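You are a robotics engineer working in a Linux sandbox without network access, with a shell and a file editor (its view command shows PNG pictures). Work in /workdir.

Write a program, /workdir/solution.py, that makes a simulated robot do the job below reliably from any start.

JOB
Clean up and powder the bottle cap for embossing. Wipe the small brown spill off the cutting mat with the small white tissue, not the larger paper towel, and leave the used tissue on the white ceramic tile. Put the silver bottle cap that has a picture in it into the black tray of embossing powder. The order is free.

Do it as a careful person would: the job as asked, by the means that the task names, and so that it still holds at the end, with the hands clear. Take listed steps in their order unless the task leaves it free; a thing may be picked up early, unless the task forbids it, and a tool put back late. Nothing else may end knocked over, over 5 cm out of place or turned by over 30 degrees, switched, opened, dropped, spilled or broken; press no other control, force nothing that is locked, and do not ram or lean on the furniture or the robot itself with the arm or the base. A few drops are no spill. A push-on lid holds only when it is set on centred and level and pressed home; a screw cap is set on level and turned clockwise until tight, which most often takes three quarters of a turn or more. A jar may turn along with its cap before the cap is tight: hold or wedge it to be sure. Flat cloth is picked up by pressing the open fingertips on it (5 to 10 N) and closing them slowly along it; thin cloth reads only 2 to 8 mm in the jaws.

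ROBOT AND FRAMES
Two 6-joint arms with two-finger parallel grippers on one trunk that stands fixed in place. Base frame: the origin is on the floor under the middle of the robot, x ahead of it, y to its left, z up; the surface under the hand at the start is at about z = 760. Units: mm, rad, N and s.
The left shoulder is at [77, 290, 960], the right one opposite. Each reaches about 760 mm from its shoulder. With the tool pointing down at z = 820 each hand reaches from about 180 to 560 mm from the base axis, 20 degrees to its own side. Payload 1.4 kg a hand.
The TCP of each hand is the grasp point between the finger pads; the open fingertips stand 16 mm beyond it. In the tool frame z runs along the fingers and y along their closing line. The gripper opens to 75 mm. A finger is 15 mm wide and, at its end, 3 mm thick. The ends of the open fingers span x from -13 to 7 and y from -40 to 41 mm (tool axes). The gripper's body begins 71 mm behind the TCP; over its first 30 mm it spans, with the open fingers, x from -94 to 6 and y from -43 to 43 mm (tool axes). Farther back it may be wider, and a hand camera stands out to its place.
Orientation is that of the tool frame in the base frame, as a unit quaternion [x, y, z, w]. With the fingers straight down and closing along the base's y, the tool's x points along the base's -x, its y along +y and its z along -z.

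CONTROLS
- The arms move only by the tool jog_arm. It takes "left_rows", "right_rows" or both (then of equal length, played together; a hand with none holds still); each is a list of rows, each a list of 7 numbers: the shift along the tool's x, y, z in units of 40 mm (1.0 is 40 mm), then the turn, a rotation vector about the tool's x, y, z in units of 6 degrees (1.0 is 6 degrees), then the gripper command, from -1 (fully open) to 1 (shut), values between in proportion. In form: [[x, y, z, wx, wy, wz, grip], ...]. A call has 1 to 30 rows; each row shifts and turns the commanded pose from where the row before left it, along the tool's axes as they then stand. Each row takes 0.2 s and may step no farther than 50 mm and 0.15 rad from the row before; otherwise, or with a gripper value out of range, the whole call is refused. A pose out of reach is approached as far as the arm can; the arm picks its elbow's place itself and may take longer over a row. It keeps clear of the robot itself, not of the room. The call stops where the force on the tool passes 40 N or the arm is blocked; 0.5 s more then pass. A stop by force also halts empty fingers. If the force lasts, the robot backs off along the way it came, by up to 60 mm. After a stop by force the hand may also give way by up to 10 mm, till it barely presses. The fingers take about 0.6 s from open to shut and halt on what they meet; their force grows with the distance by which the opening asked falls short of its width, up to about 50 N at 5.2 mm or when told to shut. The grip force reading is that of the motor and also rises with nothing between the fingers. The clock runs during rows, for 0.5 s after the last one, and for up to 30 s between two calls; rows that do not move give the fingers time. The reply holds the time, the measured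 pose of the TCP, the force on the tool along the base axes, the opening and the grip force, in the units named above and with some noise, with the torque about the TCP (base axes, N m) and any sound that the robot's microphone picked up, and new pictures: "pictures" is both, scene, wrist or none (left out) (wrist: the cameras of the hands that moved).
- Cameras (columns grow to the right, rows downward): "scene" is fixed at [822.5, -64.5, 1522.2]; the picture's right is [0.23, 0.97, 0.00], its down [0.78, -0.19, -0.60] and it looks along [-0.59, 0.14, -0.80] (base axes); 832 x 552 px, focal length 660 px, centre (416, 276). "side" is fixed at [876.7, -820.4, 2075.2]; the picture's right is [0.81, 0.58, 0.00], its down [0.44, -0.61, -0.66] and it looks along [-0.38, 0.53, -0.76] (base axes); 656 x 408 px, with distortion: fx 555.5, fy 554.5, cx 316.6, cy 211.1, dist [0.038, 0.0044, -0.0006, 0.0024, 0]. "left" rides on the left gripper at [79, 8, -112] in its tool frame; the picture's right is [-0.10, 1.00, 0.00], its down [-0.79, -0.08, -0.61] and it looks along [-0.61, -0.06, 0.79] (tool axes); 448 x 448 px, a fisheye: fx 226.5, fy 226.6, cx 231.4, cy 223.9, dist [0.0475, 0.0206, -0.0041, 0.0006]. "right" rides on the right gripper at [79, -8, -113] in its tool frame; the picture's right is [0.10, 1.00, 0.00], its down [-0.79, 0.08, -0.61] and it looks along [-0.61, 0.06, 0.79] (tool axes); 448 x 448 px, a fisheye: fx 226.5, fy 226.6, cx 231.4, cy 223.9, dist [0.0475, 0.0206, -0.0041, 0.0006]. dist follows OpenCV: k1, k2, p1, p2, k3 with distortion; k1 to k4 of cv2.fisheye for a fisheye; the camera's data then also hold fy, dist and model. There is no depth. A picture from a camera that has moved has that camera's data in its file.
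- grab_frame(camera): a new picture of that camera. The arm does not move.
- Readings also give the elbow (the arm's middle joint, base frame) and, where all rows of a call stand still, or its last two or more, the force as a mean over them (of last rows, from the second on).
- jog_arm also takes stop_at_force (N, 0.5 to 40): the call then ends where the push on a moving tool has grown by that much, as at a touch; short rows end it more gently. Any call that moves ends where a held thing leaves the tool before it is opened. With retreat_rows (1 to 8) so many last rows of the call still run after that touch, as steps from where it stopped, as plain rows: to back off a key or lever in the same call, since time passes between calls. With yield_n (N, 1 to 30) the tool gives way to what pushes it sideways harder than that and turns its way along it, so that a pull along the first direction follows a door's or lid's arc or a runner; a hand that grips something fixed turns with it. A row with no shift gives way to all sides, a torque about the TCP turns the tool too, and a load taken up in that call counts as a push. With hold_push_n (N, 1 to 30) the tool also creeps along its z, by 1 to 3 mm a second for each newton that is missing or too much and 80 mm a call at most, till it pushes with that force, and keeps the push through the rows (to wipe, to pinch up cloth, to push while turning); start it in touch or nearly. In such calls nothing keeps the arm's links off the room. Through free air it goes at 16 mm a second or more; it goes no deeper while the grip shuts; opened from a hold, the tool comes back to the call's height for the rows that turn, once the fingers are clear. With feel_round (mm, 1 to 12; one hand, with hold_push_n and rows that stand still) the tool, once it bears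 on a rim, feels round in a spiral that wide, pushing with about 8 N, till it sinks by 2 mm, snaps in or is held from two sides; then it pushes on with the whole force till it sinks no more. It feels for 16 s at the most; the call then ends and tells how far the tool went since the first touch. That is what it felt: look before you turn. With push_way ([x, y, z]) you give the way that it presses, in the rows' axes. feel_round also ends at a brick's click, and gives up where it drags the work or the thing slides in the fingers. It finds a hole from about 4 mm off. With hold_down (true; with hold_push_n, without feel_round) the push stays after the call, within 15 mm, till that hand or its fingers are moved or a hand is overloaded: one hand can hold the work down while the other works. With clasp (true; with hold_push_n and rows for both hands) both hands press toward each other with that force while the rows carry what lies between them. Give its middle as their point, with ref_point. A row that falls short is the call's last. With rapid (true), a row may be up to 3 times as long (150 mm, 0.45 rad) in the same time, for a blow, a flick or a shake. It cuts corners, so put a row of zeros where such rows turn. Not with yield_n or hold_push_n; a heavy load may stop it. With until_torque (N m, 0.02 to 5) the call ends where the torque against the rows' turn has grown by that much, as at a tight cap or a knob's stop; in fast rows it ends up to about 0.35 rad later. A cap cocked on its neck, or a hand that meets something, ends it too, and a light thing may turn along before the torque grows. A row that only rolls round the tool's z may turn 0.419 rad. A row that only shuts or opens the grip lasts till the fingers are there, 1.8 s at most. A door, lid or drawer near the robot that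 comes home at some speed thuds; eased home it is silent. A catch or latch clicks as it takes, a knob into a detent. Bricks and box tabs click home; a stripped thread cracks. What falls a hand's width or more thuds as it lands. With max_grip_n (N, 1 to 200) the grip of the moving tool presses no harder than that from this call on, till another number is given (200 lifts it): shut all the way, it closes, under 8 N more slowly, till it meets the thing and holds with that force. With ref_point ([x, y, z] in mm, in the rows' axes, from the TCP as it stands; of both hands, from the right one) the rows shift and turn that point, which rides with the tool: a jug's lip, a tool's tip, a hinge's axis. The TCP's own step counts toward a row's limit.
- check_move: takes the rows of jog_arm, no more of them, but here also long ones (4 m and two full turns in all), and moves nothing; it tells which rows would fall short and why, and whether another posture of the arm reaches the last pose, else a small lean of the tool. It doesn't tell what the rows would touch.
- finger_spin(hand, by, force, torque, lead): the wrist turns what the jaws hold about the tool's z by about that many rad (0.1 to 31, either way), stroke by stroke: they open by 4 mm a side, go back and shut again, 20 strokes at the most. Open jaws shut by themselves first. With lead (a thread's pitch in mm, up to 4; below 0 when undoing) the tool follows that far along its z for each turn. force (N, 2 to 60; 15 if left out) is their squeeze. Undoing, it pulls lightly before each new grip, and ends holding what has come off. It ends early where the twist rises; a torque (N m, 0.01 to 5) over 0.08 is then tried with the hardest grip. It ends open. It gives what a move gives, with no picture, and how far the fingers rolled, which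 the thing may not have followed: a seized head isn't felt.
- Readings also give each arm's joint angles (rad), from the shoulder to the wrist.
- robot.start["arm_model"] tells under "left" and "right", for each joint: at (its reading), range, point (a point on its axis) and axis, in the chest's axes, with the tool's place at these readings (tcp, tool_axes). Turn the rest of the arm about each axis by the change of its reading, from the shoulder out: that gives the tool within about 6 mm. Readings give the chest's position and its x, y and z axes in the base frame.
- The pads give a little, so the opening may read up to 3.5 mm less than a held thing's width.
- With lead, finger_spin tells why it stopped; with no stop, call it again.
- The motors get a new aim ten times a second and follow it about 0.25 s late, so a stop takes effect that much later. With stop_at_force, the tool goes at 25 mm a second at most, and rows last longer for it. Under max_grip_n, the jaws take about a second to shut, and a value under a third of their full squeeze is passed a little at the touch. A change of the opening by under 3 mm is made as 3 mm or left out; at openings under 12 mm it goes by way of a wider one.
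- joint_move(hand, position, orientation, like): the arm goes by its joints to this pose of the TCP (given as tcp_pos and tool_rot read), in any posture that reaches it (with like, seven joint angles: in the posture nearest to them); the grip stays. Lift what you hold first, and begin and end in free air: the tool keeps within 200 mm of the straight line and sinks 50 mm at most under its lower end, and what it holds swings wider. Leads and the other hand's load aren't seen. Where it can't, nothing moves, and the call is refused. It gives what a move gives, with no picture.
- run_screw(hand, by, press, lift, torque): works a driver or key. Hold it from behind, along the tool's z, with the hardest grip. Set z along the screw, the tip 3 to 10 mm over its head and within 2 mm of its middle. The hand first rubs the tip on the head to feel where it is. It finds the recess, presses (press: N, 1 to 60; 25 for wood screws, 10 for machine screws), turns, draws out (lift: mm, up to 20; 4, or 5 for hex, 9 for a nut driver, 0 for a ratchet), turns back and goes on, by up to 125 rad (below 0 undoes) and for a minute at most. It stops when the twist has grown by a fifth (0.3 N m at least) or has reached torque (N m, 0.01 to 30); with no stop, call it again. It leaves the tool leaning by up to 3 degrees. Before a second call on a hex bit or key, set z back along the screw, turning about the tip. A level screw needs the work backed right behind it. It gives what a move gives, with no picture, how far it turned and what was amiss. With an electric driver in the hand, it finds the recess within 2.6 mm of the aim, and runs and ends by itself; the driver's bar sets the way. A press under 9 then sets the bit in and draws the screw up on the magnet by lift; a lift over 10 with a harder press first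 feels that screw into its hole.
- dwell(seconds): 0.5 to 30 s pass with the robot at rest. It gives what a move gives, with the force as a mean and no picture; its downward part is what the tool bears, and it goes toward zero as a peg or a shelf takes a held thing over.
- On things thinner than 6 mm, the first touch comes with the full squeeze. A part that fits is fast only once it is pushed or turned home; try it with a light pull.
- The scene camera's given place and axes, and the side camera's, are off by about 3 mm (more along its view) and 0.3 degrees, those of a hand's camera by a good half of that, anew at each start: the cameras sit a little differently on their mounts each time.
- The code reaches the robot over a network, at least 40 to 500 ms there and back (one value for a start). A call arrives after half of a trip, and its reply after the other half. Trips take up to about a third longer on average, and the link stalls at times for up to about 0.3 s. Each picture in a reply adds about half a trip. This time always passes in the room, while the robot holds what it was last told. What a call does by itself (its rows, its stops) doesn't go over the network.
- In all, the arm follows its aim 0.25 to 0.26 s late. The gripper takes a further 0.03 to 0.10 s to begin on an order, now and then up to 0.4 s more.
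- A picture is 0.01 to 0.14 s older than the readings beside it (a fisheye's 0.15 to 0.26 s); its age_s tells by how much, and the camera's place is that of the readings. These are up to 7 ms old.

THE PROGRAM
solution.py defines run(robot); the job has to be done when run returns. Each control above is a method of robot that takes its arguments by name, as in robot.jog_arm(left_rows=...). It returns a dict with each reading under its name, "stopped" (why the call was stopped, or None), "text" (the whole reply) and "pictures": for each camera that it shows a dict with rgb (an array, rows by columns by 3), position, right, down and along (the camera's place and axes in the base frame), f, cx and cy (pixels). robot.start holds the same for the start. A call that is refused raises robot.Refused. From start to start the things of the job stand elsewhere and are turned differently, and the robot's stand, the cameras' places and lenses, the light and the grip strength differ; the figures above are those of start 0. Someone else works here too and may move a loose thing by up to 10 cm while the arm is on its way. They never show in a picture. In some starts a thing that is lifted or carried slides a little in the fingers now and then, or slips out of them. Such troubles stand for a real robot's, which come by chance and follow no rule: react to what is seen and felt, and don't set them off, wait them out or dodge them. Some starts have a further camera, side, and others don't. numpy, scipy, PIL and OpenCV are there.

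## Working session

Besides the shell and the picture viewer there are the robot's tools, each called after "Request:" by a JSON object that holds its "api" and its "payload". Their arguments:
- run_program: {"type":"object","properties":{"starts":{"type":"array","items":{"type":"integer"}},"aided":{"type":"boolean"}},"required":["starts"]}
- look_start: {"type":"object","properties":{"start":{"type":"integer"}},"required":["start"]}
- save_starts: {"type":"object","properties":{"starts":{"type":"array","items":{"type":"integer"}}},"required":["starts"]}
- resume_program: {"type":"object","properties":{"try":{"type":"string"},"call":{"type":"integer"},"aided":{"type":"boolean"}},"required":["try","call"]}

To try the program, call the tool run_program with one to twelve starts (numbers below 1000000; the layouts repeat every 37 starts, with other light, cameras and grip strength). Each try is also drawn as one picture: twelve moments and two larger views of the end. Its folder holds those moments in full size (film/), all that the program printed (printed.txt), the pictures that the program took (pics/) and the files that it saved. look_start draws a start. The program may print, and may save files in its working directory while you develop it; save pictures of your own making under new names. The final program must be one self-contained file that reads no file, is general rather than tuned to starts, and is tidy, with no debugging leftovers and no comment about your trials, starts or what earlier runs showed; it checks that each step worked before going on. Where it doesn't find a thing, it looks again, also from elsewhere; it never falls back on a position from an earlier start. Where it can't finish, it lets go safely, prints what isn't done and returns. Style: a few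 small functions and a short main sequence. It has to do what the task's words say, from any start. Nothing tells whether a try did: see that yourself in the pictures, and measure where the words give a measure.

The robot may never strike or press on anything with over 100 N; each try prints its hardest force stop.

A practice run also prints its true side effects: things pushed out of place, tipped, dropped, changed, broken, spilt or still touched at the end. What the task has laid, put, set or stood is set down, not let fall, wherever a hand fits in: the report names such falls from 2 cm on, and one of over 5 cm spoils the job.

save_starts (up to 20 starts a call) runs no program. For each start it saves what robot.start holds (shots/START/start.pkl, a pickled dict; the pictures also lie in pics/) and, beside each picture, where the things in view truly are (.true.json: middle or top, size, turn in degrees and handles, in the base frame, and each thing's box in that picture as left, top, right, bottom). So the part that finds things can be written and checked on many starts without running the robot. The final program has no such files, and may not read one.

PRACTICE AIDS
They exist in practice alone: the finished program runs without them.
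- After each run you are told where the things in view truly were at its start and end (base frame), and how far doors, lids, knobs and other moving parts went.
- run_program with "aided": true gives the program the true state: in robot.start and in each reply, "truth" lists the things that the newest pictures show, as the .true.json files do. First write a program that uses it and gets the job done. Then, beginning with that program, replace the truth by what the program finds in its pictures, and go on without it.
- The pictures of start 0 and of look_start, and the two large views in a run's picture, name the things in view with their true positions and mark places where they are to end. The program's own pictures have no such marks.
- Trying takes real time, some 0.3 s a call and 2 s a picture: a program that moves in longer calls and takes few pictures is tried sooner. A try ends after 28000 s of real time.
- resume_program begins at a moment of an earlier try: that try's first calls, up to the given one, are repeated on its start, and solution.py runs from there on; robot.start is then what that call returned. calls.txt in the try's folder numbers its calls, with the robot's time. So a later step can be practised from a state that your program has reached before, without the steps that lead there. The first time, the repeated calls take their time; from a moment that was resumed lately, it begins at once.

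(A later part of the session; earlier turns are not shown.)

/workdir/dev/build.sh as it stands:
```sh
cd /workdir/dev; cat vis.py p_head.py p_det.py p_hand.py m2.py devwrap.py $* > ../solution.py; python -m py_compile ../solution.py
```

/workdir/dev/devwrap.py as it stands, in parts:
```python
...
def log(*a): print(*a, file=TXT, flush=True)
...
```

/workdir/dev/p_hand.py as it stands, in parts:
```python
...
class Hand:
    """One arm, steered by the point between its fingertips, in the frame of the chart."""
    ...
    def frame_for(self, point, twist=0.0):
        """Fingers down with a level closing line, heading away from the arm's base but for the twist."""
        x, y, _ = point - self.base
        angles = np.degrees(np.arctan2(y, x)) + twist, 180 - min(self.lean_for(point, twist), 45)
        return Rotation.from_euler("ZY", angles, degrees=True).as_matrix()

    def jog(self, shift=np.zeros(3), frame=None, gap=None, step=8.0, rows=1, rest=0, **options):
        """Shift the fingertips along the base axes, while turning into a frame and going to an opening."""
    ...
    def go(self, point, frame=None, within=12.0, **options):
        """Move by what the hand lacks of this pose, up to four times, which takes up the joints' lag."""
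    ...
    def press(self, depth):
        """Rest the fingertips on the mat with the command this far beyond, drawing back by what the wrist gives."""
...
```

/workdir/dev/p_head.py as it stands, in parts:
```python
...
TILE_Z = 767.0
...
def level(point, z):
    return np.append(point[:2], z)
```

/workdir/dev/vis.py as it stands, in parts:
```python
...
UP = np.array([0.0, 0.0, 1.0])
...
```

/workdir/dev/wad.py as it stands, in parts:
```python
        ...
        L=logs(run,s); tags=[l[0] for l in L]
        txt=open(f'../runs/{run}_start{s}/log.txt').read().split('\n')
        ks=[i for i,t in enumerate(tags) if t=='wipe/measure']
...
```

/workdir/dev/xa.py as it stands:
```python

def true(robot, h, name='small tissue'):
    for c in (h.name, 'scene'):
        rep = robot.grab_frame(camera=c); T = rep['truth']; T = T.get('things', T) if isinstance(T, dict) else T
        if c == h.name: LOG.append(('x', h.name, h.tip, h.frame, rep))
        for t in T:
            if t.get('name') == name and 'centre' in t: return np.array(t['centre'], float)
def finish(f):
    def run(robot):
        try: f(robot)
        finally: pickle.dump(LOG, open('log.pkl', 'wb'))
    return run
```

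View /workdir/dev/h.png

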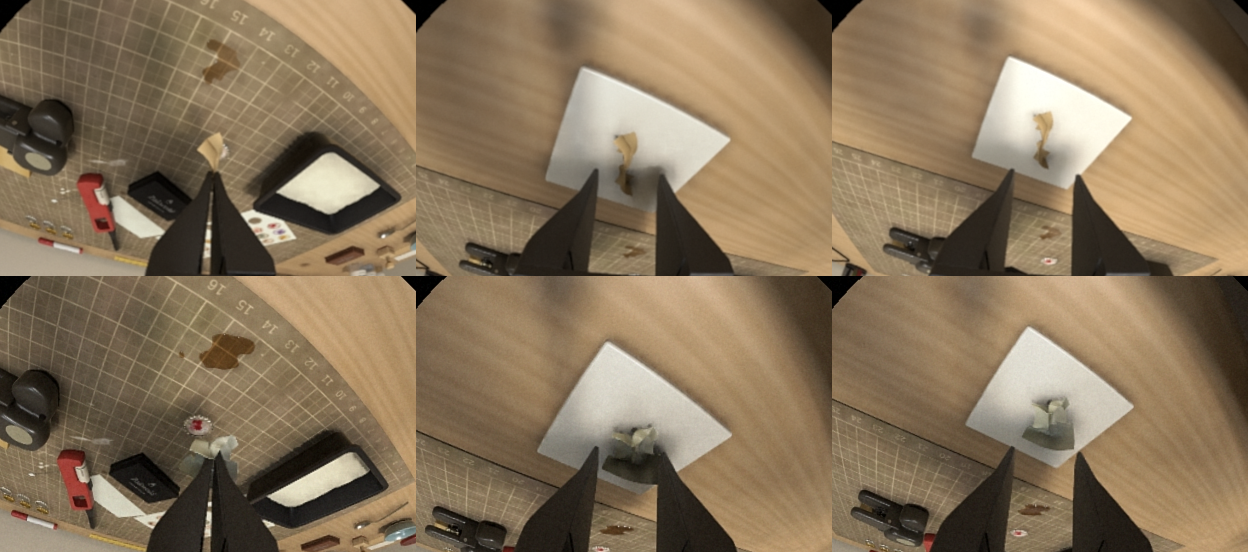

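```bash
cd /workdir/dev; for f in x2 x3 x4 x5 x8; do echo "#### $f"; cut -c1-170 $f.py | head -45; done; grep -H RES ../runs/0{0,1,2}[0-9]_start*/log.txt 2>/dev/null | grep -v -E "026|028" | sed 's/..\/runs\///; s/\/log.txt//' | cut -c1-60 | awk '{k=$1; sub(/:.*/,"",k); a[k]=a[k]" "$(NF>4?5:NF)} END{for(k in a) print k, a[k]}' | sort | tail -40
```

```text
#### x2
import pickle, time
import numpy as np, cv2
from scipy.spatial.transform import Rotation as Rot
np.set_printoptions(precision=1,suppress=True,linewidth=200)
LOG=[]; TXT=open('log.txt','w')
def log(*a): print(*a,file=TXT,flush=True)
def dump(): pickle.dump(LOG,open('log.pkl','wb'))
def pose(yaw,lean,roll=0):
    return Rot.from_euler('ZXY',[yaw,roll,180-lean],degrees=True).as_matrix()
def angles(R):
    a=Rot.from_matrix(R@np.diag([-1,1,-1.])).as_euler('ZXY',degrees=True); return np.array([a[0],-a[2],a[1]])
def project(pic, P):
    d=np.asarray(P,float)-pic['position']
    x,y,z=d@pic['right'],d@pic['down'],d@pic['along']
    k=pic.get('dist'); fy=pic.get('fy',pic['f'])
    if pic.get('model')=='fisheye':
        r=np.hypot(x,y)+1e-9; t=np.arctan2(r,z); t2=t*t
        s=t*(1+t2*(k[0]+t2*(k[1]+t2*(k[2]+t2*k[3]))))/r
        u,v=x*s,y*s
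    else:
        z=np.maximum(z,1e-3); u,v=x/z,y/z
    return np.stack([pic['cx']+pic['f']*u,pic['cy']+fy*v],-1)
def top(pic,x0,x1,y0,y1,z=762,s=1.0):
    X,Y=np.meshgrid(np.arange(x0,x1,1/s),np.arange(y0,y1,1/s),indexing='ij')
    uv=project(pic,np.stack([X,Y,np.full_like(X,z)],-1)).astype(np.float32)
    return cv2.remap(pic['rgb'],uv[...,0],uv[...,1],cv2.INTER_CUBIC)
def lines(rgb,sig=1.0):
    g=np.log(rgb.astype(np.float32).mean(-1)+8)
    d=np.clip(g-cv2.medianBlur((g*44).astype(np.uint8),9)/44.,-.12,.12).astype(np.float32)
    return cv2.GaussianBlur(d,(0,0),sig)-cv2.GaussianBlur(d,(0,0),6)
def moved(pic,x,piv):
    R=Rot.from_rotvec(x[3:]/100).as_matrix()
    q=dict(pic); q['position']=piv+R@(pic['position']-piv)+x[:3]
    for k in('right','down','along'): q[k]=R@pic[k]
    return q
def register(pic,ref,tcp,x0):
    c=(pic['position'][:2]*0.6+tcp[:2]*0.4).round()
    box=(c[0]-90,c[0]+90,c[1]-100,c[1]+100)
    x=x0.copy(); RT=top(ref,*box)
    for sig in (2.5,1.2):
        A=lines(RT,sig)
        for it in range(6):
            q=moved(pic,x,tcp); T=top(q,*box); B=lines(T,sig)
            ok=cv2.erode(((T.max(-1)>55)&(RT.max(-1)>55)).astype(np.uint8),np.ones((11,11)))>0
            gx,gy=np.gradient((A+B)/2)
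#### x3

def run(robot):
    l, r = [Hand(robot, name) for name in ("left", "right")]
    def tell(rep):
        print([(t.get('name'), t.get('centre')) if isinstance(t, dict) else t for t in (rep['truth'] if isinstance(rep['truth'], list) else rep['truth'].items()) if 'cap'
    for c in ('scene', 'side', 'left', 'right'):
        try: tell(robot.grab_frame(camera=c))
        except Exception as e: print(c, repr(e)[:80])
    l.gap = 0; l.jog(gap=75, rows=4, rest=3); print(l.reading['text'][-200:])
    for c in ('scene', 'left'): tell(robot.grab_frame(camera=c))
#### x4

_run0 = run
def run(robot):
    hands = [Hand(robot, name) for name in ("left", "right")]
    chart = next(views(hands))
    for hand in hands: hand.chart = chart
    LOG.append(('chart', 'scene', None, None, {'pictures': {'scene': chart}}))
    home = at = locate(hands, 'cap', find_cap).at
    hand = choose(hands, at); home = level(home, MAT_Z)
    for force, lead in ((4, 4), (2, 4), (4, 7), (4, 10), (4, 1), (4, 13), (4, -2), (4, -5)):
        try:
            hand.travel(at, CARRY, gap=46)
            f = find_cap(hand.look(), at, 150)
            if not f: log('RES gone'); return
            at = f.at; frame = hand.frame_for(at); out = np.cross(frame[:, 1], UP)
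            hand.travel(at, CARRY)
            hand.go(level(at, MAT_Z + 34), frame)
            at = level(find_cap(hand.look(), at, 40).at, MAT_Z); aim = at - lead * out
            hand.go(aim + 18 * UP, frame, 8); hand.go(aim + 8 * UP, frame, 3); hand.go(aim + 4 * UP, within=8)
            hand.press(14)
            f = find_cap(hand.look(), at, 25); o = f and round((f.at - hand.tip) @ out, 1); z = hand.tip[2]; k = len(LOG)
            hand.jog(gap=0, rows=12, rest=2, max_grip_n=force); t = hand.tip
            g0 = hand.read('finger_gap'), hand.read('gripper_force')
            log('RES', k, 'force', force, 'lead', lead, 'reach', round(reach(hand, at)), 'seen', o, 'z', round(z, 1), 'slide', round((t - aim) @ out, 1), 'gap', *g0)
            hand.held = CAP
            hand.jog(14 * UP); hand.travel(at, CARRY); hand.look(False)
            for d in (-70, 70, -70, 70): hand.jog(d * out, step=15)
            log('RES   carried', hand.read('finger_gap'), hand.read('gripper_force'))
            set_down(hand, home); at = home
        except Trouble as e: log('RES   TROUBLE', e, hand.tip); hand.held = None
_run = run
def run(robot):
    try: _run(robot)
    except Exception: log(traceback.format_exc()); raise
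    finally: pickle.dump(LOG, open('log.pkl', 'wb'))
#### x5

def run(robot):
    hands, spill, tile, tray, tissue, cap = setup(robot)
    def true(rep):
        T = rep['truth']; T = T.get('things', T) if isinstance(T, dict) else T; t = [x for x in T if x.get('name') == 'small tissue'][0]
        return np.array(t['centre'], float)
    def shots(hand, at, tag):
        hand.travel(at + 30 * (hand.base - at) / hand.reach(at), 120); hand.look(); k = len(LOG)
        hand.go(level(at, MAT_Z + 60), hand.frame_for(at)); hand.look()
        hand.go(level(at, MAT_Z + 34), hand.frame_for(at))
        rep = robot.grab_frame(camera=hand.name); t = true(rep); hand.look()
        pic = overview(hands); LOG.append(('scene', 'scene', None, None, {'pictures': {'scene': pic}}))
        log('WAD', tag, k, t); return t
    def regrip(hand, at, opening):
        at = level(at, MAT_Z); hand.travel(at, CARRY, gap=opening); frame = hand.frame_for(at)
        for h, w in ((34, 8), (18, 8), (7, 3)): hand.go(at + h * UP, frame, w)
        hand.press(18); hand.jog(gap=0, rows=12, rest=2, max_grip_n=20); hand.jog(28 * UP); hand.rise()
        log('RES regrip', opening, hand.read('finger_gap')); return hand.read('finger_gap') > 0.6
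    def drop(hand, at, tag):
        hand.travel(at, CARRY); hand.held = None; hand.jog(gap=75, rows=3, rest=4); t = shots(hand, at, tag)
        for o in (36, 36, 50):
            if regrip(hand, t, o): hand.held = tissue; return
            t = shots(hand, t, tag + ' again')
    locate(hands, tile); locate(hands, spill)
    hand = pick(hands, tissue, tile.at)
    drop(hand, spill.at + [55, -25, 0], 'dry mat')
    wipe(hand, spill)
    drop(hand, spill.at + [55, -55, 0], 'wet mat')
    drop(hand, tile.at + [20, 100, 0], 'wet wood')
    drop(hand, tile.at + [50, 20, 0], 'wet edge')
    put(hand, tile, TILE_Z); locate(hands, tile); log('WAD tile', len(LOG))
    for k in range(4):
        log('RES dry', round(hand.reading['time']), measure(hand, spill)[0], len(LOG))
        for _ in range(6 * (k < 3)): robot.dwell(seconds=30)
_run = run
def run(robot):
    try: _run(robot)
    except Exception: log(traceback.format_exc()); raise
    finally: pickle.dump(LOG, open('log.pkl', 'wb'))
#### x8

def run(robot):
    hands, spill, tile, tray, tissue, cap = setup(robot)
    locate(hands, spill); hand = pick(hands, tissue, np.array([300, -100, 767.]))
    wipe(hand, spill)
    def res(tag):
        amount, at = measure(hand, spill); log('RES', tag, len(LOG), round(amount)); return at
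    at = stain(LOG[-1][4]['pictures'][hand.name], spill.at)[1]
    frame = hand.frame_for(at); side = frame[:, 1]; out = np.cross(side, UP)
    def down(p, h):
        hand.go(p + 30 * UP, frame); hand.go(p + (h + 7) * UP, frame, 4); hand.go(p + h * UP, frame, 3)
    for h in (5, 9, 13):
        down(at + 15 * out, h)
        for d in (-25, 20, -10): hand.go(at + d * out + h * UP, frame, 8, step=4)
        robot.dwell(seconds=8); at = res(f'along{h}')
    down(at, 4)
    for i, d in enumerate((20, -20, 18, -16, 14, -12, 10, -8, 6, -4)): hand.jog(level(at + d * side - hand.tip, 1.8), step=4)
    at = res('rising')
    down(at + 10 * out, 4); hand.jog(-55 * out + 22 * UP, step=1.5); at = res('ramp')
    put(hand, tile, TILE_Z) if locate(hands, tile) else 0
    for h in hands: h.park()
_run = run
def run(robot):
    try: _run(robot)
    finally: pickle.dump(LOG, open('log.pkl', 'wb'))
007_start18  array([-0.7, 157, 194, 199, 204,
007_start2  array([-0.7, 207, 207, 218, 225,
007_start3  array([-0.8, 155, 174, 169, 176,
007_start35  array([-0.5, 186, 195, 206, 213,
008_start18  array([-0.6, (847, (553, (467,
008_start2  array([-0.6, 389,
008_start3  array([-0.8, (761, (656, (937,
008_start35  array([-0.7, (976, (1043,
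009_start18  1.25, (533, (702, (831, (745, (867, (920,
009_start2  1.23, (702, (854,
009_start3  1.3, (565, (651, (630,
009_start35  1.28, (473, (563, (740, (849,
010_start18  1.26, (742, (740,
010_start2  1.25, (780, (778,
010_start3  1.3, (607, (617,
010_start35  1.29, (0,
011_start18  1.26, 8 9
011_start2  1.25, 9
011_start3  1.3, (605, 9 10 (638,
011_start35  1.29, 8 (515,
012_start2  1.25, (801, (739,
012_start3  1.31, (768,
013_start3  1.3, (776, (658, (712,
014_start2  1.25, (617,
014_start3  1.3, (571, (512,
015_start0  0.3925918 0.409066 0.394386
015_start5  0.496128 0.52216
016_start0  718
016_start5  672
017_start14  0.261
017_start25  0.287
017_start30  0.366
019_start25  lead 6.9 lead 6.2 lead is lead is lead 4.6 lead is lead 4.5 lead 7.3
020_start19  1.8 0.28 2.1 2.1 2.1 32 33 34 35
020_start3  2.0 0.207 0.7
027_start17  0.252 171 192 190 227 222
027_start28  0.235 181 180 178 212 206
```

```bash
cd /workdir/dev; for r in 004_start0 005_start0 006_start0 007_start2 008_start2 009_start2 010_start2 011_start2 012_start2 013_start3 014_start3 015_start0 016_start0; do d=$(ls -d ../runs/${r%%_*}_* | head -1); echo "#### $d"; awk '/^def wipe/{f=1} f{print; if(++n>22)exit}' $d/solution.py | awk 'NR>1&&/^def /{exit}{print}' | cut -c1-150; done 2>&1 | head -170
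```

```text
#### ../runs/004_start0
#### ../runs/005_start3
#### ../runs/006_start3
#### ../runs/007_start18
#### ../runs/008_start18
#### ../runs/009_start18
#### ../runs/010_start18
#### ../runs/011_start18
#### ../runs/012_start2
#### ../runs/013_start3
#### ../runs/014_start2
#### ../runs/015_start0
def wipe(hand, spill, amount):
    at = spill
    for _ in range(3):
        hand.travel(at, CLEAR)
        frame = hand.frame_for(at)
        hand.settle(at + 25 * UP, frame); hand.look()
        hand.settle(at + 9 * UP, frame, within=3)
        hand.settle(at + 2 * UP, frame)
        hand.robot.dwell(seconds=15)
        start = hand.aim
        for side in (20, -20, 20, -20, 0):
            hand.move(start + side * frame[:, 1], step=4)
        hand.robot.dwell(seconds=8)
        hand.travel(spill + 25 * np.cross(frame[:, 1], UP), 80)
        left, at = stain(hand.look(), spill)
        log('RES', left, amount, left / amount, at - spill)
        if left < 0.35 * amount:
            return
    raise Trouble("wipe")


#### ../runs/016_start0
def wipe(hand, spill):
    amount, at = inspect(hand, spill)
    V = 'ABCD'[int(hand.chart['position'][0] * 10) % 4]
    hand.travel(at, CLEAR)
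    frame = hand.frame_for(at); side = frame[:, 1]
    if V == 'D': at = at - 20 * side
    hand.settle(at + 25 * UP, frame); hand.look()
    hand.settle(at + 11 * UP, frame, within=3)
    hand.settle(at + dict(A=5, B=2, C=6, D=4)[V] * UP, frame); hand.look()
    start = hand.aim
    if V in 'AB': hand.robot.dwell(seconds=25)
    for d in dict(A=(20, -20, 20, -20, 0), B=(14, -14, 0), C=(20, -20, 20, -20, 0), D=(45, 20))[V]:
        hand.move(start + d * side, step=0.5 if V == 'D' else 4)
    if V == 'C':
        hand.settle(at + 3 * UP, frame); hand.robot.dwell(seconds=20)
    left, at = inspect(hand, spill)
    log('RES', V, len(LOG), round(left), round(amount), round(left / amount, 3), at - spill)
```

```bash
cd /workdir/dev; for r in 004 005 006 007 008 009 010 011 012 013 014; do d=$(ls -d ../runs/${r}_* | head -1); echo "#### $d"; awk '/^def run/{f=1} f{print}' $d/solution.py | grep -n -iE "spill|wipe|stroke|dwell|RES|hold_push" | cut -c1-190 | head -9; done 2>&1 | head -120
```

```text
#### ../runs/004_start0
5:    h.go(P+[-60,-20,900],pose(yaw,30),tag='high',pictures='wrist')
6:    h.go(P+[0,0,850],gap=36,tag='over',pictures='wrist')
8:        h.go(P+[0,0,z],tag=f'z{z}',step=8,hold=3,pictures='wrist')
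10:        h.go(P+[0,0,z],tag=f'z{z}',step=8,hold=3,pictures='wrist')
11:    h.go(P+[0,0,740],tag='stop',step=4,stop_at_force=3,pictures='wrist'); print(h.r['text'])
13:    h.go(tag='push',hold=15,hold_push_n=7,push_way=(h.R.T@[0,0,-1]).tolist(),pictures='wrist'); print(h.r['text'])
15:    for i in range(4): h.go(h.p+[0,0,10],tag='up10',step=8,hold=3,pictures='wrist')
#### ../runs/005_start3
3:    ref=robot.start['pictures']['scene']
7:    h.go(t+[-60,-20,130],R,gap=32,tag='high',pictures='wrist')
8:    h.go(t+up*70,tag='over',pictures='wrist')
10:    for z in (35,18,8): h.to(P+up*z,R,tag=f'z{z}',step=8,pictures='wrist')
11:    h.go(h.p-up*28,step=6,tag='press',hold=3,pictures='both')
12:    for g in (22,12): h.go(gap=g,n=5,tag='close',pictures='wrist')
13:    h.go(gap=0,n=6,hold=3,tag='close',pictures='both')
14:    h.go(h.p+up*50,step=8,tag='lift',pictures='both')
15:    h.go(h.p+up*40,step=8,tag='lift',pictures='both'); log(tr(h.r,'small tissue'))
#### ../runs/006_start3
2:    chart = robot.start['pictures']['scene']
7:    S = find_spill(pic, (480, -50), 120); log(S)
9:    h.descend(t.at, R); h.press(16); h.look()
10:    h.move(gap=12, rows=6); h.look(); h.move(gap=0, rows=6, rest=2); h.look()
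17:        h.press(6); h.look()
26:np.set_printoptions(precision=1, suppress=True, linewidth=200)
45:    LOG.append((_who(), s.name, p, R, {'pictures': {s.name: pic}, s.name + '_tcp_pos': s.read('tcp_pos')}))
#### ../runs/007_start18
2:    chart = robot.start['pictures']['scene']
8:    S = find_spill(pic, (480, -50), 120); log('RES', V, residue(pic, S.at))
10:    h.descend(t.at, R); h.press(18)
11:    h.move(gap=0, rows=12, rest=2)
21:        h.press(18 if V == 'B' else 6); h.look()
26:        h.move(S.at + 85 * UP + 25 * out, h.frame_for(t.at)); log('RES', V, len(LOG) + 1, residue(h.look(), S.at), h.read('finger_gap'))
31:np.set_printoptions(precision=1, suppress=True, linewidth=200)
50:    LOG.append((_who(), s.name, p, R, {'pictures': {s.name: pic}, s.name + '_tcp_pos': s.read('tcp_pos')}))
#### ../runs/008_start18
2:    chart = robot.start['pictures']['scene']
8:    S = find_spill(pic, (480, -50), 120); log('RES', V, residue(pic, S.at))
10:    h.descend(t.at, R); h.press(18 if V != 'F' else 12)
14:        h.move(S.at + 85 * UP + 25 * out, R0); log('RES', V, tag, len(LOG) + 1, residue(h.look(), S.at), h.read('finger_gap'))
22:        h.move(h.aim + 50 * UP, step=10); h.move(S.at + 85 * UP + 25 * out, R0); log('RES', V, len(LOG) + 1, residue(h.look(), S.at))
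24:    h.move(gap=0, rows=12, rest=2, **({'max_grip_n': 4} if V == 'E' else {}))
27:        down(S.at, 5); h.look(); robot.dwell(seconds=8); h.look(); check('dab')
32:            down(S.at, 8); h.press(5); a0 = h.aim
36:            robot.dwell(seconds=30); log('RES', V, 'wait', len(LOG) + 1, residue(h.look(), S.at))
#### ../runs/009_start18
2:    chart = robot.start['pictures']['scene']
8:    S = find_spill(pic, (480, -50), 120); log('RES', V, residue(pic, S.at))
10:    h.descend(t.at, R); h.press(18)
14:        h.move(S.at + 85 * UP + 25 * out, R0); r = residue(h.look(), S.at); log('RES', V, tag, len(LOG), r, h.read('finger_gap'))
25:        robot.dwell(seconds=30); h.look()
26:        h.descend(A, R); h.press(12); h.move(gap=0, rows=12, rest=2)
28:    h.move(gap=0, rows=12, rest=2)
37:            down(A, 2); robot.dwell(seconds=30); h.look(); A = check('dab')
42:np.set_printoptions(precision=1, suppress=True, linewidth=200)
#### ../runs/010_start18
2:    chart = robot.start['pictures']['scene']
8:    S = find_spill(pic, (480, -50), 120); log('RES', V, residue(pic, S.at))
11:    h.descend(t.at + off * h.outward(), R); h.press(18)
15:        h.move(S.at + 85 * UP + 25 * out, R0); r = residue(h.look(), S.at); log('RES', V, tag, len(LOG), r, h.read('finger_gap'), h.read('gripper_force'))
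24:        robot.dwell(seconds=5); h.look(); return check('brush')
25:    h.move(gap=0, rows=12, rest=2, **({'max_grip_n': 1} if V == 'O' else {}))
30:        A = brush(A); down(A, 3); h.look(); h.move(gap=3.5, rest=3); h.look(); robot.dwell(seconds=10); h.look(); check('loose')
32:        down(A, 3); h.move(gap=34, rows=5); robot.dwell(seconds=15); h.look()
33:        h.press(6); h.look()
#### ../runs/011_start18
2:    chart = robot.start['pictures']['scene']
8:    S = find_spill(pic, (480, -50), 120); log('RES', V, residue(pic, S.at))
10:    h.descend(t.at, R); h.press(18)
14:        h.move(S.at + 85 * UP + 25 * out, R0); r = residue(h.look(), S.at); log('RES', V, tag, len(LOG), r, h.read('finger_gap'), h.read('gripper_force'))
22:        robot.dwell(seconds=5); h.look()
23:    h.move(gap=0, rows=12, rest=2)
29:        down(A + 45 * Y, 2); robot.dwell(seconds=5); check('print light')
30:        down(A - 45 * Y, 6); h.press(15); robot.dwell(seconds=5); check('print press')
31:        down(A, 2); robot.dwell(seconds=10); check('again')
#### ../runs/012_start2
2:    chart = robot.start['pictures']['scene']
8:    S = find_spill(pic, (480, -50), 120); log('RES', V, residue(pic, S.at))
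12:        h.move(S.at + 85 * UP + 25 * out, R0); r = residue(h.look(), S.at); log('RES', V, tag, len(LOG), r, h.read('finger_gap'), h.read('gripper_force'))
20:        robot.dwell(seconds=5); h.look()
29:    h.descend(t.at, R0); h.press(18)
30:    h.move(gap=0, rows=12, rest=2)
39:np.set_printoptions(precision=1, suppress=True, linewidth=200)
58:    LOG.append((_who(), s.name, p, R, {'pictures': {s.name: pic}, s.name + '_tcp_pos': s.read('tcp_pos')}))
#### ../runs/013_start3
2:    chart = robot.start['pictures']['scene']
8:    S = find_spill(pic, (480, -50), 120); log('RES', V, residue(pic, S.at))
12:        h.move(S.at + 85 * UP + 25 * out, R0); r = residue(h.look(), S.at); log('RES', V, tag, len(LOG), r, h.read('finger_gap'), h.read('gripper_force'))
20:        robot.dwell(seconds=5); h.look()
29:    h.descend(t.at, R0); h.press(18)
30:    h.move(gap=0, rows=12, rest=2)
35:    h.move([300, -300, 1150], tool_frame(0, 0)); log(h.reading['text']); log({k: v for k, v in h.reading.items() if k not in ('text', 'pictures')})
40:np.set_printoptions(precision=1, suppress=True, linewidth=200)
59:    LOG.append((_who(), s.name, p, R, {'pictures': {s.name: pic}, s.name + '_tcp_pos': s.read('tcp_pos')}))
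#### ../runs/014_start2
2:    chart = robot.start['pictures']['scene']
8:    S = find_spill(pic, (480, -50), 120); log('RES', V, residue(pic, S.at))
10:    h.descend(t.at, R); h.press(18)
14:        h.move(S.at + 85 * UP + 25 * out, R0); r = residue(h.look(), S.at); log('RES', V, tag, len(LOG), r, h.read('finger_gap'), h.read('gripper_force'))
22:        robot.dwell(seconds=5); h.look()
23:    h.move(gap=0, rows=12, rest=2)
26:    down(A, 3); h.move(gap=34, rows=5); h.move(h.aim + 35 * UP, step=8); robot.dwell(seconds=20); h.look()
28:        h.move(gap=24); h.descend(A, R); h.press(10); h.move(h.aim - 75 * Y, step=5); h.look()
30:        h.move(gap=0); down(A + 45 * Y, 3); h.press(2); h.move(h.aim - 105 * Y, step=5); h.look(); h.move(h.aim + 15 * Y)
```

```bash
cd /workdir/runs; for d in 008_* 009_* 010_* 011_* 012_* 013_* 014_* 016_*; do echo "$d: $(grep RES $d/log.txt | sed 's/RES //; s/array(\[[^]]*\])//g; s/np.float[0-9]*//g' | cut -c1-42 | tr '\n' '|' | cut -c1-330)"; done; sed -n '/^def residue/,/^def /p' 014_start2/solution.py; sed -n '/^def run/,/^# ----/p' 014_start2/solution.py | tail -16 | cut -c1-200
```

```text
008_start18: G (759, 637, )|G dab 9 (847, 351, ) 2.0|G brush 11 (553, 147, ) 2.0|G wait 12 (467, 139, )|
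008_start2: F (794, 687, )|F 9 (790, 389, )|
008_start3: E (783, 712, )|E dab 9 (761, 285, ) 1.8|E brush 11 (656, 151, ) 1.8|E rub 13 (937, 192, ) 1.8|
008_start35: H (782, 658, )|H sweep 8 (976, 259, ) 1.4|H slow 10 (1043, 221, ) 1.4|
009_start18: K (762, 639, 1.25, )|K brush 8 (533, 143, 0.38, ) 1.7|K brush 10 (702, 172, 0.33, ) 1.7|K brush 12 (831, 201, 0.33, ) 1.7|K brush 14 (745, 185, 0.33, ) 1.7|K brush 16 (867, 201, 0.31, ) 1.7|K brush 18 (920, 205, 0.3, ) 1.7|
009_start2: J (794, 687, 1.23, )|J soak 12 (702, 179, 0.35, ) 1.7|J brush 14 (854, 208, 0.31, ) 1.8|
009_start3: I (780, 707, 1.3, )|I brush 8 (565, 206, 0.5, ) 1.4|I brush 10 (651, 170, 0.35, ) 1.4|I soak 16 (630, 165, 0.35, ) 1.6|
009_start35: L (769, 651, 1.28, )|L dab 8 (473, 125, 0.39, ) 1.6|L dab 10 (563, 143, 0.38, ) 1.6|L dab 12 (740, 197, 0.37, ) 1.6|L dab 14 (849, 206, 0.32, ) 1.6|
010_start18: O (758, 638, 1.26, )|O brush 8 (742, 554, 1.12, ) 0.0 8.1|O brush 10 (740, 546, 1.09, ) 0.0 6.9|
010_start2: N (795, 694, 1.25, )|N brush 8 (780, 610, 1.16, ) 0.0 43.3|N brush 10 (778, 593, 1.12, ) 0.0 42.8|
010_start3: M (781, 708, 1.3, )|M brush 8 (607, 175, 0.41, ) 1.4 59.0|M loose 12 (617, 171, 0.37, ) 2.7 0.1|
010_start35: P (781, 662, 1.29, )|P loose5 13 (0, 0, 0, ) 5.6 0.1|
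011_start18: S (761, 638, 1.26, )|S slow lift 8 (657, 176, 0.35, ) 2.0 3.5|S fast lift 9 (778, 200, 0.38, ) 2.0 3.3|
011_start2: R (798, 695, 1.25, )|R drag slow 9 (810, 177, 0.29, ) 1.4 55.9|
011_start3: Q (783, 710, 1.3, )|Q brush 8 (605, 182, 0.39, ) 1.4 59.2|Q print light 9 (594, 182, 0.39, ) 1.4 58.|Q print press 10 (585, 179, 0.4, ) 1.4 58.|Q again 11 (638, 181, 0.37, ) 1.4 59.3|
011_start35: T (773, 656, 1.29, )|T fast lift 8 (624, 157, 0.36, ) 1.4 51.0|T slant 9 (515, 144, 0.38, ) 1.4 51.0|
012_start2: V (799, 696, 1.25, )|V brush 8 (801, 202, 0.35, ) 1.4 55.8|V dip 14 (739, 180, 0.32, ) 1.4 56.5|
012_start3: U (785, 717, 1.31, )|U dip 7 (768, 416, 0.81, ) 23.9 0.0|
013_start3: U (782, 711, 1.3, )|U dip 7 (776, 662, 1.26, ) 23.9 0.0|U brush 14 (658, 158, 0.31, ) 1.4 58.7|U brush 16 (712, 170, 0.31, ) 1.4 59.3|
014_start2: X (798, 697, 1.25, )|X aside 9 (617, 177, 0.4, ) 0.0 39.9|
014_start3: W (782, 711, 1.3, )|W aside 12 (571, 175, 0.42, ) 23.8 0.1|W pinched 16 (512, 171, 0.47, ) 0.0 45.6|
016_start0: B 15 155 718 0.216 [ 6.9  6.4 -0. ]|
016_start25: 
016_start5: C 15 162 672 0.241 [-12.9  -2.7   0. ]|
def residue(pic, c):
    pts = plane(c, 75); v = top_view(pic, pts).astype(np.float32) + 4
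    lr = cv2.GaussianBlur(np.log(v[..., 0] / v[..., 2]), (0, 0), 1.5)
    mat = (pts[..., 0] > c[0] - 42) & (pts[..., 0] < c[0] + 42)
    d = (lr - np.median(lr[mat])) * mat
    m = d > 0.09
    return int(m.sum()), int(d[m].sum()), round(float(np.percentile(d[m], 90)), 2) if m.any() else 0, (pts[m].mean(0) - c) if m.any() else np.zeros(3)


def run(robot):
    down(A, 3); h.move(gap=34, rows=5); h.move(h.aim + 35 * UP, step=8); robot.dwell(seconds=20); h.look()
    if V == 'W':
        h.move(gap=24); h.descend(A, R); h.press(10); h.move(h.aim - 75 * Y, step=5); h.look()
    else:
        h.move(gap=0); down(A + 45 * Y, 3); h.press(2); h.move(h.aim - 105 * Y, step=5); h.look(); h.move(h.aim + 15 * Y)
    check('aside')
    if V == 'W':
        B = A - 62 * Y
        h.descend(B, R); h.press(14); h.move(gap=0, rows=12, rest=2); check('pinched')


# ---- development logging (not part of the final program)
def run(robot):
    try: _run(robot)
    except Exception: log(traceback.format_exc()); raise
    finally: pickle.dump(LOG, open('log.pkl', 'wb'))
```

```bash
cd /workdir/dev; for s in 22 31 32; do sed -n 64,73p ../runs/028_start$s/calls.txt | tr '\n' '|'; echo; done
cat > x10.py <<'EOF'
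@finish
def run(robot):
    h = Hand(robot, 'right'); h.gap = 40.0
    frame = h.frame_for(h.tip); at = level(h.tip, TILE_Z); side = frame[:, 1]; out = np.cross(side, UP)
    for sign in (1, -1, 1, -1):
        z = true(robot, h); log('RES', z); print('z', z)
        if z is not None and z[2] < 780: return
        rolled = Rotation.from_rotvec(-sign * 0.35 * out).as_matrix() @ frame
        h.go(at + 14 * sign * side + 22 * UP, rolled, 6, gap=12)
        h.go(at + 8 * UP, rolled, 4)
        true(robot, h)
        h.press(8)
        true(robot, h)
        h.jog(-sign * 18 * rolled[:, 1] - 8 * UP, gap=48, rows=9, rest=2)
        true(robot, h)
        h.jog(22 * UP); h.go(at + 45 * UP, frame, 8)
    print('z', true(robot, h))
EOF
sh build.sh xa.py x10.py
```

```text
64 138.8 s grab_frame|65 141.6 s jog_arm|66 141.7 s grab_frame|67 143.5 s jog_arm|68 144.3 s jog_arm|69 144.4 s grab_frame|70 145.6 s jog_arm|71 146.8 s jog_arm|72 148.2 s jog_arm|73 149.4 s jog_arm|
64 143.9 s jog_arm|65 143.9 s grab_frame|66 145.7 s jog_arm|67 145.7 s grab_frame|68 147.1 s jog_arm|69 148.1 s jog_arm|70 148.1 s grab_frame|71 149.7 s jog_arm|72 149.7 s grab_frame|73 153.5 s jog_arm|
64 146.9 s jog_arm|65 147.0 s grab_frame|66 150.2 s jog_arm|67 150.4 s grab_frame|68 152.3 s jog_arm|69 153.1 s jog_arm|70 153.2 s grab_frame|71 154.6 s jog_arm|72 155.6 s jog_arm|73 155.8 s grab_frame|
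```

Request:
{"api": "resume_program", "payload": {"try": "028_start22", "call": 69, "aided": true}}

```text
start 22: the program ran to its end; ended at 156 s after 13 calls; force stops 0; side effects: none; picture: runs/039_start22/film.png
truly, at the start (base frame, mm): small tissue middle [565.0, -139.0, 763.0], its own corners [[529.0, -129.0, 762.0], [546.0, -171.0, 762.0], [601.0, -149.0, 762.0], [585.0, -107.0, 762.0]], 100% lying open; ceramic tile top [300.0, -200.0, 767.0], turned -93.0 degrees; picture bottle cap middle [544.0, -73.0, 764.0], turned -123.0 degrees; powder tray middle [510.0, 82.0, 783.0], turned -90.0 degrees; ceramic tile middle [300.0, -200.0, 763.0], turned -90.0 degrees; circle punch middle [583.0, -293.0, 787.0], turned 78.0 degrees; punch lever middle [588.0, -322.0, 797.0], turned to -0.0 degrees (shut 0.0, open 14.0); ink pad lid middle [662.0, -98.0, 775.0], turned 59.0 degrees; blank bottle cap middle [637.0, -322.0, 776.0], turned -90.0 degrees; embossing ink pad middle [662.0, -98.0, 768.0], turned 59.0 degrees
truly, at the end (base frame, mm): small tissue middle [305.0, -208.0, 768.0], its own corners [[299.0, -215.0, 767.0], [305.0, -224.0, 767.0], [311.0, -197.0, 767.0], [305.0, -205.0, 768.0]], 18% lying open; ceramic tile top [300.0, -200.0, 767.0], turned -93.0 degrees; picture bottle cap middle [544.0, -73.0, 764.0], turned -123.0 degrees; powder tray middle [510.0, 82.0, 783.0], turned -90.0 degrees; ceramic tile middle [300.0, -200.0, 763.0], turned -90.0 degrees; circle punch middle [583.0, -293.0, 787.0], turned 78.0 degrees; punch lever middle [588.0, -322.0, 797.0], turned to -0.0 degrees (shut 0.0, open 14.0); tweezers middle [478.0, -508.0, 764.0], turned 0.0 degrees; blank bottle cap middle [637.0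, -322.0, 776.0], turned -90.0 degrees; tweezers leaf middle [480.0, -514.0, 764.0], turned to -0.0 degrees (shut 0.0, open 5.0); ink pad lid middle [662.0, -98.0, 775.0], turned 59.0 degrees; embossing ink pad middle [662.0, -98.0, 768.0], turned 59.0 degrees; wooden block middle [670.0, -336.0, 768.0], turned -12.0 degrees; cutting mat middle [701.0, -100.0, 761.0], turned -90.0 degrees; lighter safety switch middle [728.0, -173.0, 772.0], slid to 0.0 (shut 0.0, open 5.0)
truly, parts that move: punch lever turns from 0 (shut) to 14 (open) degrees: -0 at the start, -0 to -0 on the way, -0 at the end; tweezers leaf turns from 0 (shut) to 5 (open) degrees: -0 at the start, -0 to -0 on the way, -0 at the end; heat tool switch slides from 0 (shut) to 12 (open) mm: 0 at the start, 0 to 0 on the way, 0 at the end; lighter safety switch slides from 0 (shut) to 5 (open) mm: 0 at the start, 0 to 0 on the way, 0 at the end; lighter trigger slides from 0 (shut) to 8 (open) mm: -0 at the start, -0 to -0 on the way, -0 at the end
z [ 305. -219.  803.]
z [ 305. -208.  768.]
```

Request:
{"api": "resume_program", "payload": {"try": "028_start31", "call": 67, "aided": true}}

```text
start 31: the program ran to its end; ended at 158 s after 14 calls; force stops 0; side effects: none; picture: runs/040_start31/film.png
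truly, at the start (base frame, mm): small tissue middle [565.0, -89.0, 763.0], its own corners [[529.0, -79.0, 762.0], [546.0, -121.0, 762.0], [601.0, -99.0, 762.0], [585.0, -57.0, 762.0]], 100% lying open; ceramic tile top [300.0, -150.0, 767.0], turned -93.0 degrees; picture bottle cap middle [532.0, -38.0, 764.0], turned -117.0 degrees; powder tray middle [514.0, 139.0, 783.0], turned -3.0 degrees; ceramic tile middle [300.0, -150.0, 763.0], turned -90.0 degrees; punch lever middle [588.0, -272.0, 797.0], turned to -0.0 degrees (shut 0.0, open 14.0); circle punch middle [583.0, -243.0, 787.0], turned 78.0 degrees; tweezers middle [478.0, -458.0, 764.0], turned 0.0 degrees; blank bottle cap middle [637.0, -272.0, 776.0], turned -90.0 degrees; tweezers leaf middle [480.0, -464.0, 764.0], turned to -0.0 degrees (shut 0.0, open 5.0); ink pad lid middle [662.0, -48.0, 775.0], turned 59.0 degrees; embossing ink pad middle [662.0, -48.0, 768.0], turned 59.0 degrees
truly, at the end (base frame, mm): small tissue middle [312.0, -160.0, 772.0], its own corners [[296.0, -147.0, 771.0], [303.0, -175.0, 767.0], [311.0, -178.0, 777.0], [330.0, -143.0, 769.0]], 38% lying open; ceramic tile top [300.0, -150.0, 767.0], turned -93.0 degrees; picture bottle cap middle [532.0, -38.0, 764.0], turned -117.0 degrees; powder tray middle [514.0, 139.0, 783.0], turned -3.0 degrees; ceramic tile middle [300.0, -150.0, 763.0], turned -90.0 degrees; circle punch middle [583.0, -243.0, 787.0], turned 78.0 degrees; punch lever middle [588.0, -272.0, 797.0], turned to -0.0 degrees (shut 0.0, open 14.0); tweezers middle [478.0, -458.0, 764.0], turned 0.0 degrees; tweezers leaf middle [480.0, -464.0, 764.0], turned to -0.0 degrees (shut 0.0, open 5.0); blank bottle cap middle [637.0, -272.0, 776.0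], turned -90.0 degrees; ink pad lid middle [662.0, -48.0, 775.0], turned 59.0 degrees; embossing ink pad middle [662.0, -48.0, 768.0], turned 59.0 degrees; wooden block middle [670.0, -286.0, 768.0], turned -12.0 degrees; cutting mat middle [701.0, -50.0, 761.0], turned -90.0 degrees; lighter safety switch middle [728.0, -123.0, 772.0], slid to 0.0 (shut 0.0, open 5.0)
truly, parts that move: punch lever turns from 0 (shut) to 14 (open) degrees: -0 at the start, -0 to -0 on the way, -0 at the end; tweezers leaf turns from 0 (shut) to 5 (open) degrees: -0 at the start, -0 to -0 on the way, -0 at the end; heat tool switch slides from 0 (shut) to 12 (open) mm: 0 at the start, 0 to 0 on the way, 0 at the end; lighter safety switch slides from 0 (shut) to 5 (open) mm: 0 at the start, 0 to 0 on the way, 0 at the end; lighter trigger slides from 0 (shut) to 8 (open) mm: -0 at the start, -0 to -0 on the way, -0 at the end
z [ 313. -165.  797.]
z [ 312. -160.  772.]
```

Request:
{"api": "resume_program", "payload": {"try": "028_start32", "call": 70, "aided": true}}

```text
start 32: the program ran to its end; ended at 168 s after 15 calls; force stops 0; side effects: none; picture: runs/041_start32/film.png
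truly, at the start (base frame, mm): small tissue middle [565.0, -39.0, 763.0], its own corners [[529.0, -29.0, 762.0], [546.0, -71.0, 762.0], [601.0, -49.0, 762.0], [585.0, -7.0, 762.0]], 100% lying open; ceramic tile top [300.0, -100.0, 767.0], turned -93.0 degrees; picture bottle cap middle [457.0, 64.0, 764.0], turned 23.0 degrees; powder tray middle [490.0, 258.0, 783.0], turned 86.0 degrees; ceramic tile middle [300.0, -100.0, 763.0], turned -90.0 degrees; punch lever middle [588.0, -222.0, 797.0], turned to -0.0 degrees (shut 0.0, open 14.0); circle punch middle [583.0, -193.0, 787.0], turned 78.0 degrees
truly, at the end (base frame, mm): small tissue middle [312.0, -97.0, 770.0], its own corners [[306.0, -84.0, 767.0], [298.0, -105.0, 767.0], [317.0, -103.0, 773.0], [328.0, -88.0, 767.0]], 26% lying open; ceramic tile top [300.0, -100.0, 767.0], turned -93.0 degrees; picture bottle cap middle [457.0, 64.0, 764.0], turned 23.0 degrees; powder tray middle [490.0, 258.0, 783.0], turned 86.0 degrees; ceramic tile middle [300.0, -100.0, 763.0], turned -90.0 degrees; circle punch middle [583.0, -193.0, 787.0], turned 78.0 degrees; punch lever middle [588.0, -222.0, 797.0], turned to -0.0 degrees (shut 0.0, open 14.0); tweezers middle [478.0, -408.0, 764.0], turned 0.0 degrees; tweezers leaf middle [480.0, -414.0, 764.0], turned to -0.0 degrees (shut 0.0, open 5.0); blank bottle cap middle [637.0, -222.0, 776.0], turned -90.0 degrees; ink pad lid middle [662.0, 2.0, 775.0], turned 59.0 degrees; embossing ink pad middle [662.0, 2.0, 768.0], turned 59.0 degrees; wooden block middle [670.0, -236.0, 768.0], turned -12.0 degrees; cutting mat middle [701.0, 0.0, 761.0], turned -90.0 degrees; lighter safety switch middle [728.0, -73.0, 772.0], slid to 0.0 (shut 0.0, open 5.0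)
truly, parts that move: punch lever turns from 0 (shut) to 14 (open) degrees: -0 at the start, -0 to -0 on the way, -0 at the end; tweezers leaf turns from 0 (shut) to 5 (open) degrees: -0 at the start, -0 to -0 on the way, -0 at the end; heat tool switch slides from 0 (shut) to 12 (open) mm: 0 at the start, 0 to 0 on the way, 0 at the end; lighter safety switch slides from 0 (shut) to 5 (open) mm: 0 at the start, 0 to 0 on the way, 0 at the end; lighter trigger slides from 0 (shut) to 8 (open) mm: -0 at the start, -0 to -0 on the way, -0 at the end
z [ 318. -108.  792.]
z [312. -97. 770.]
```

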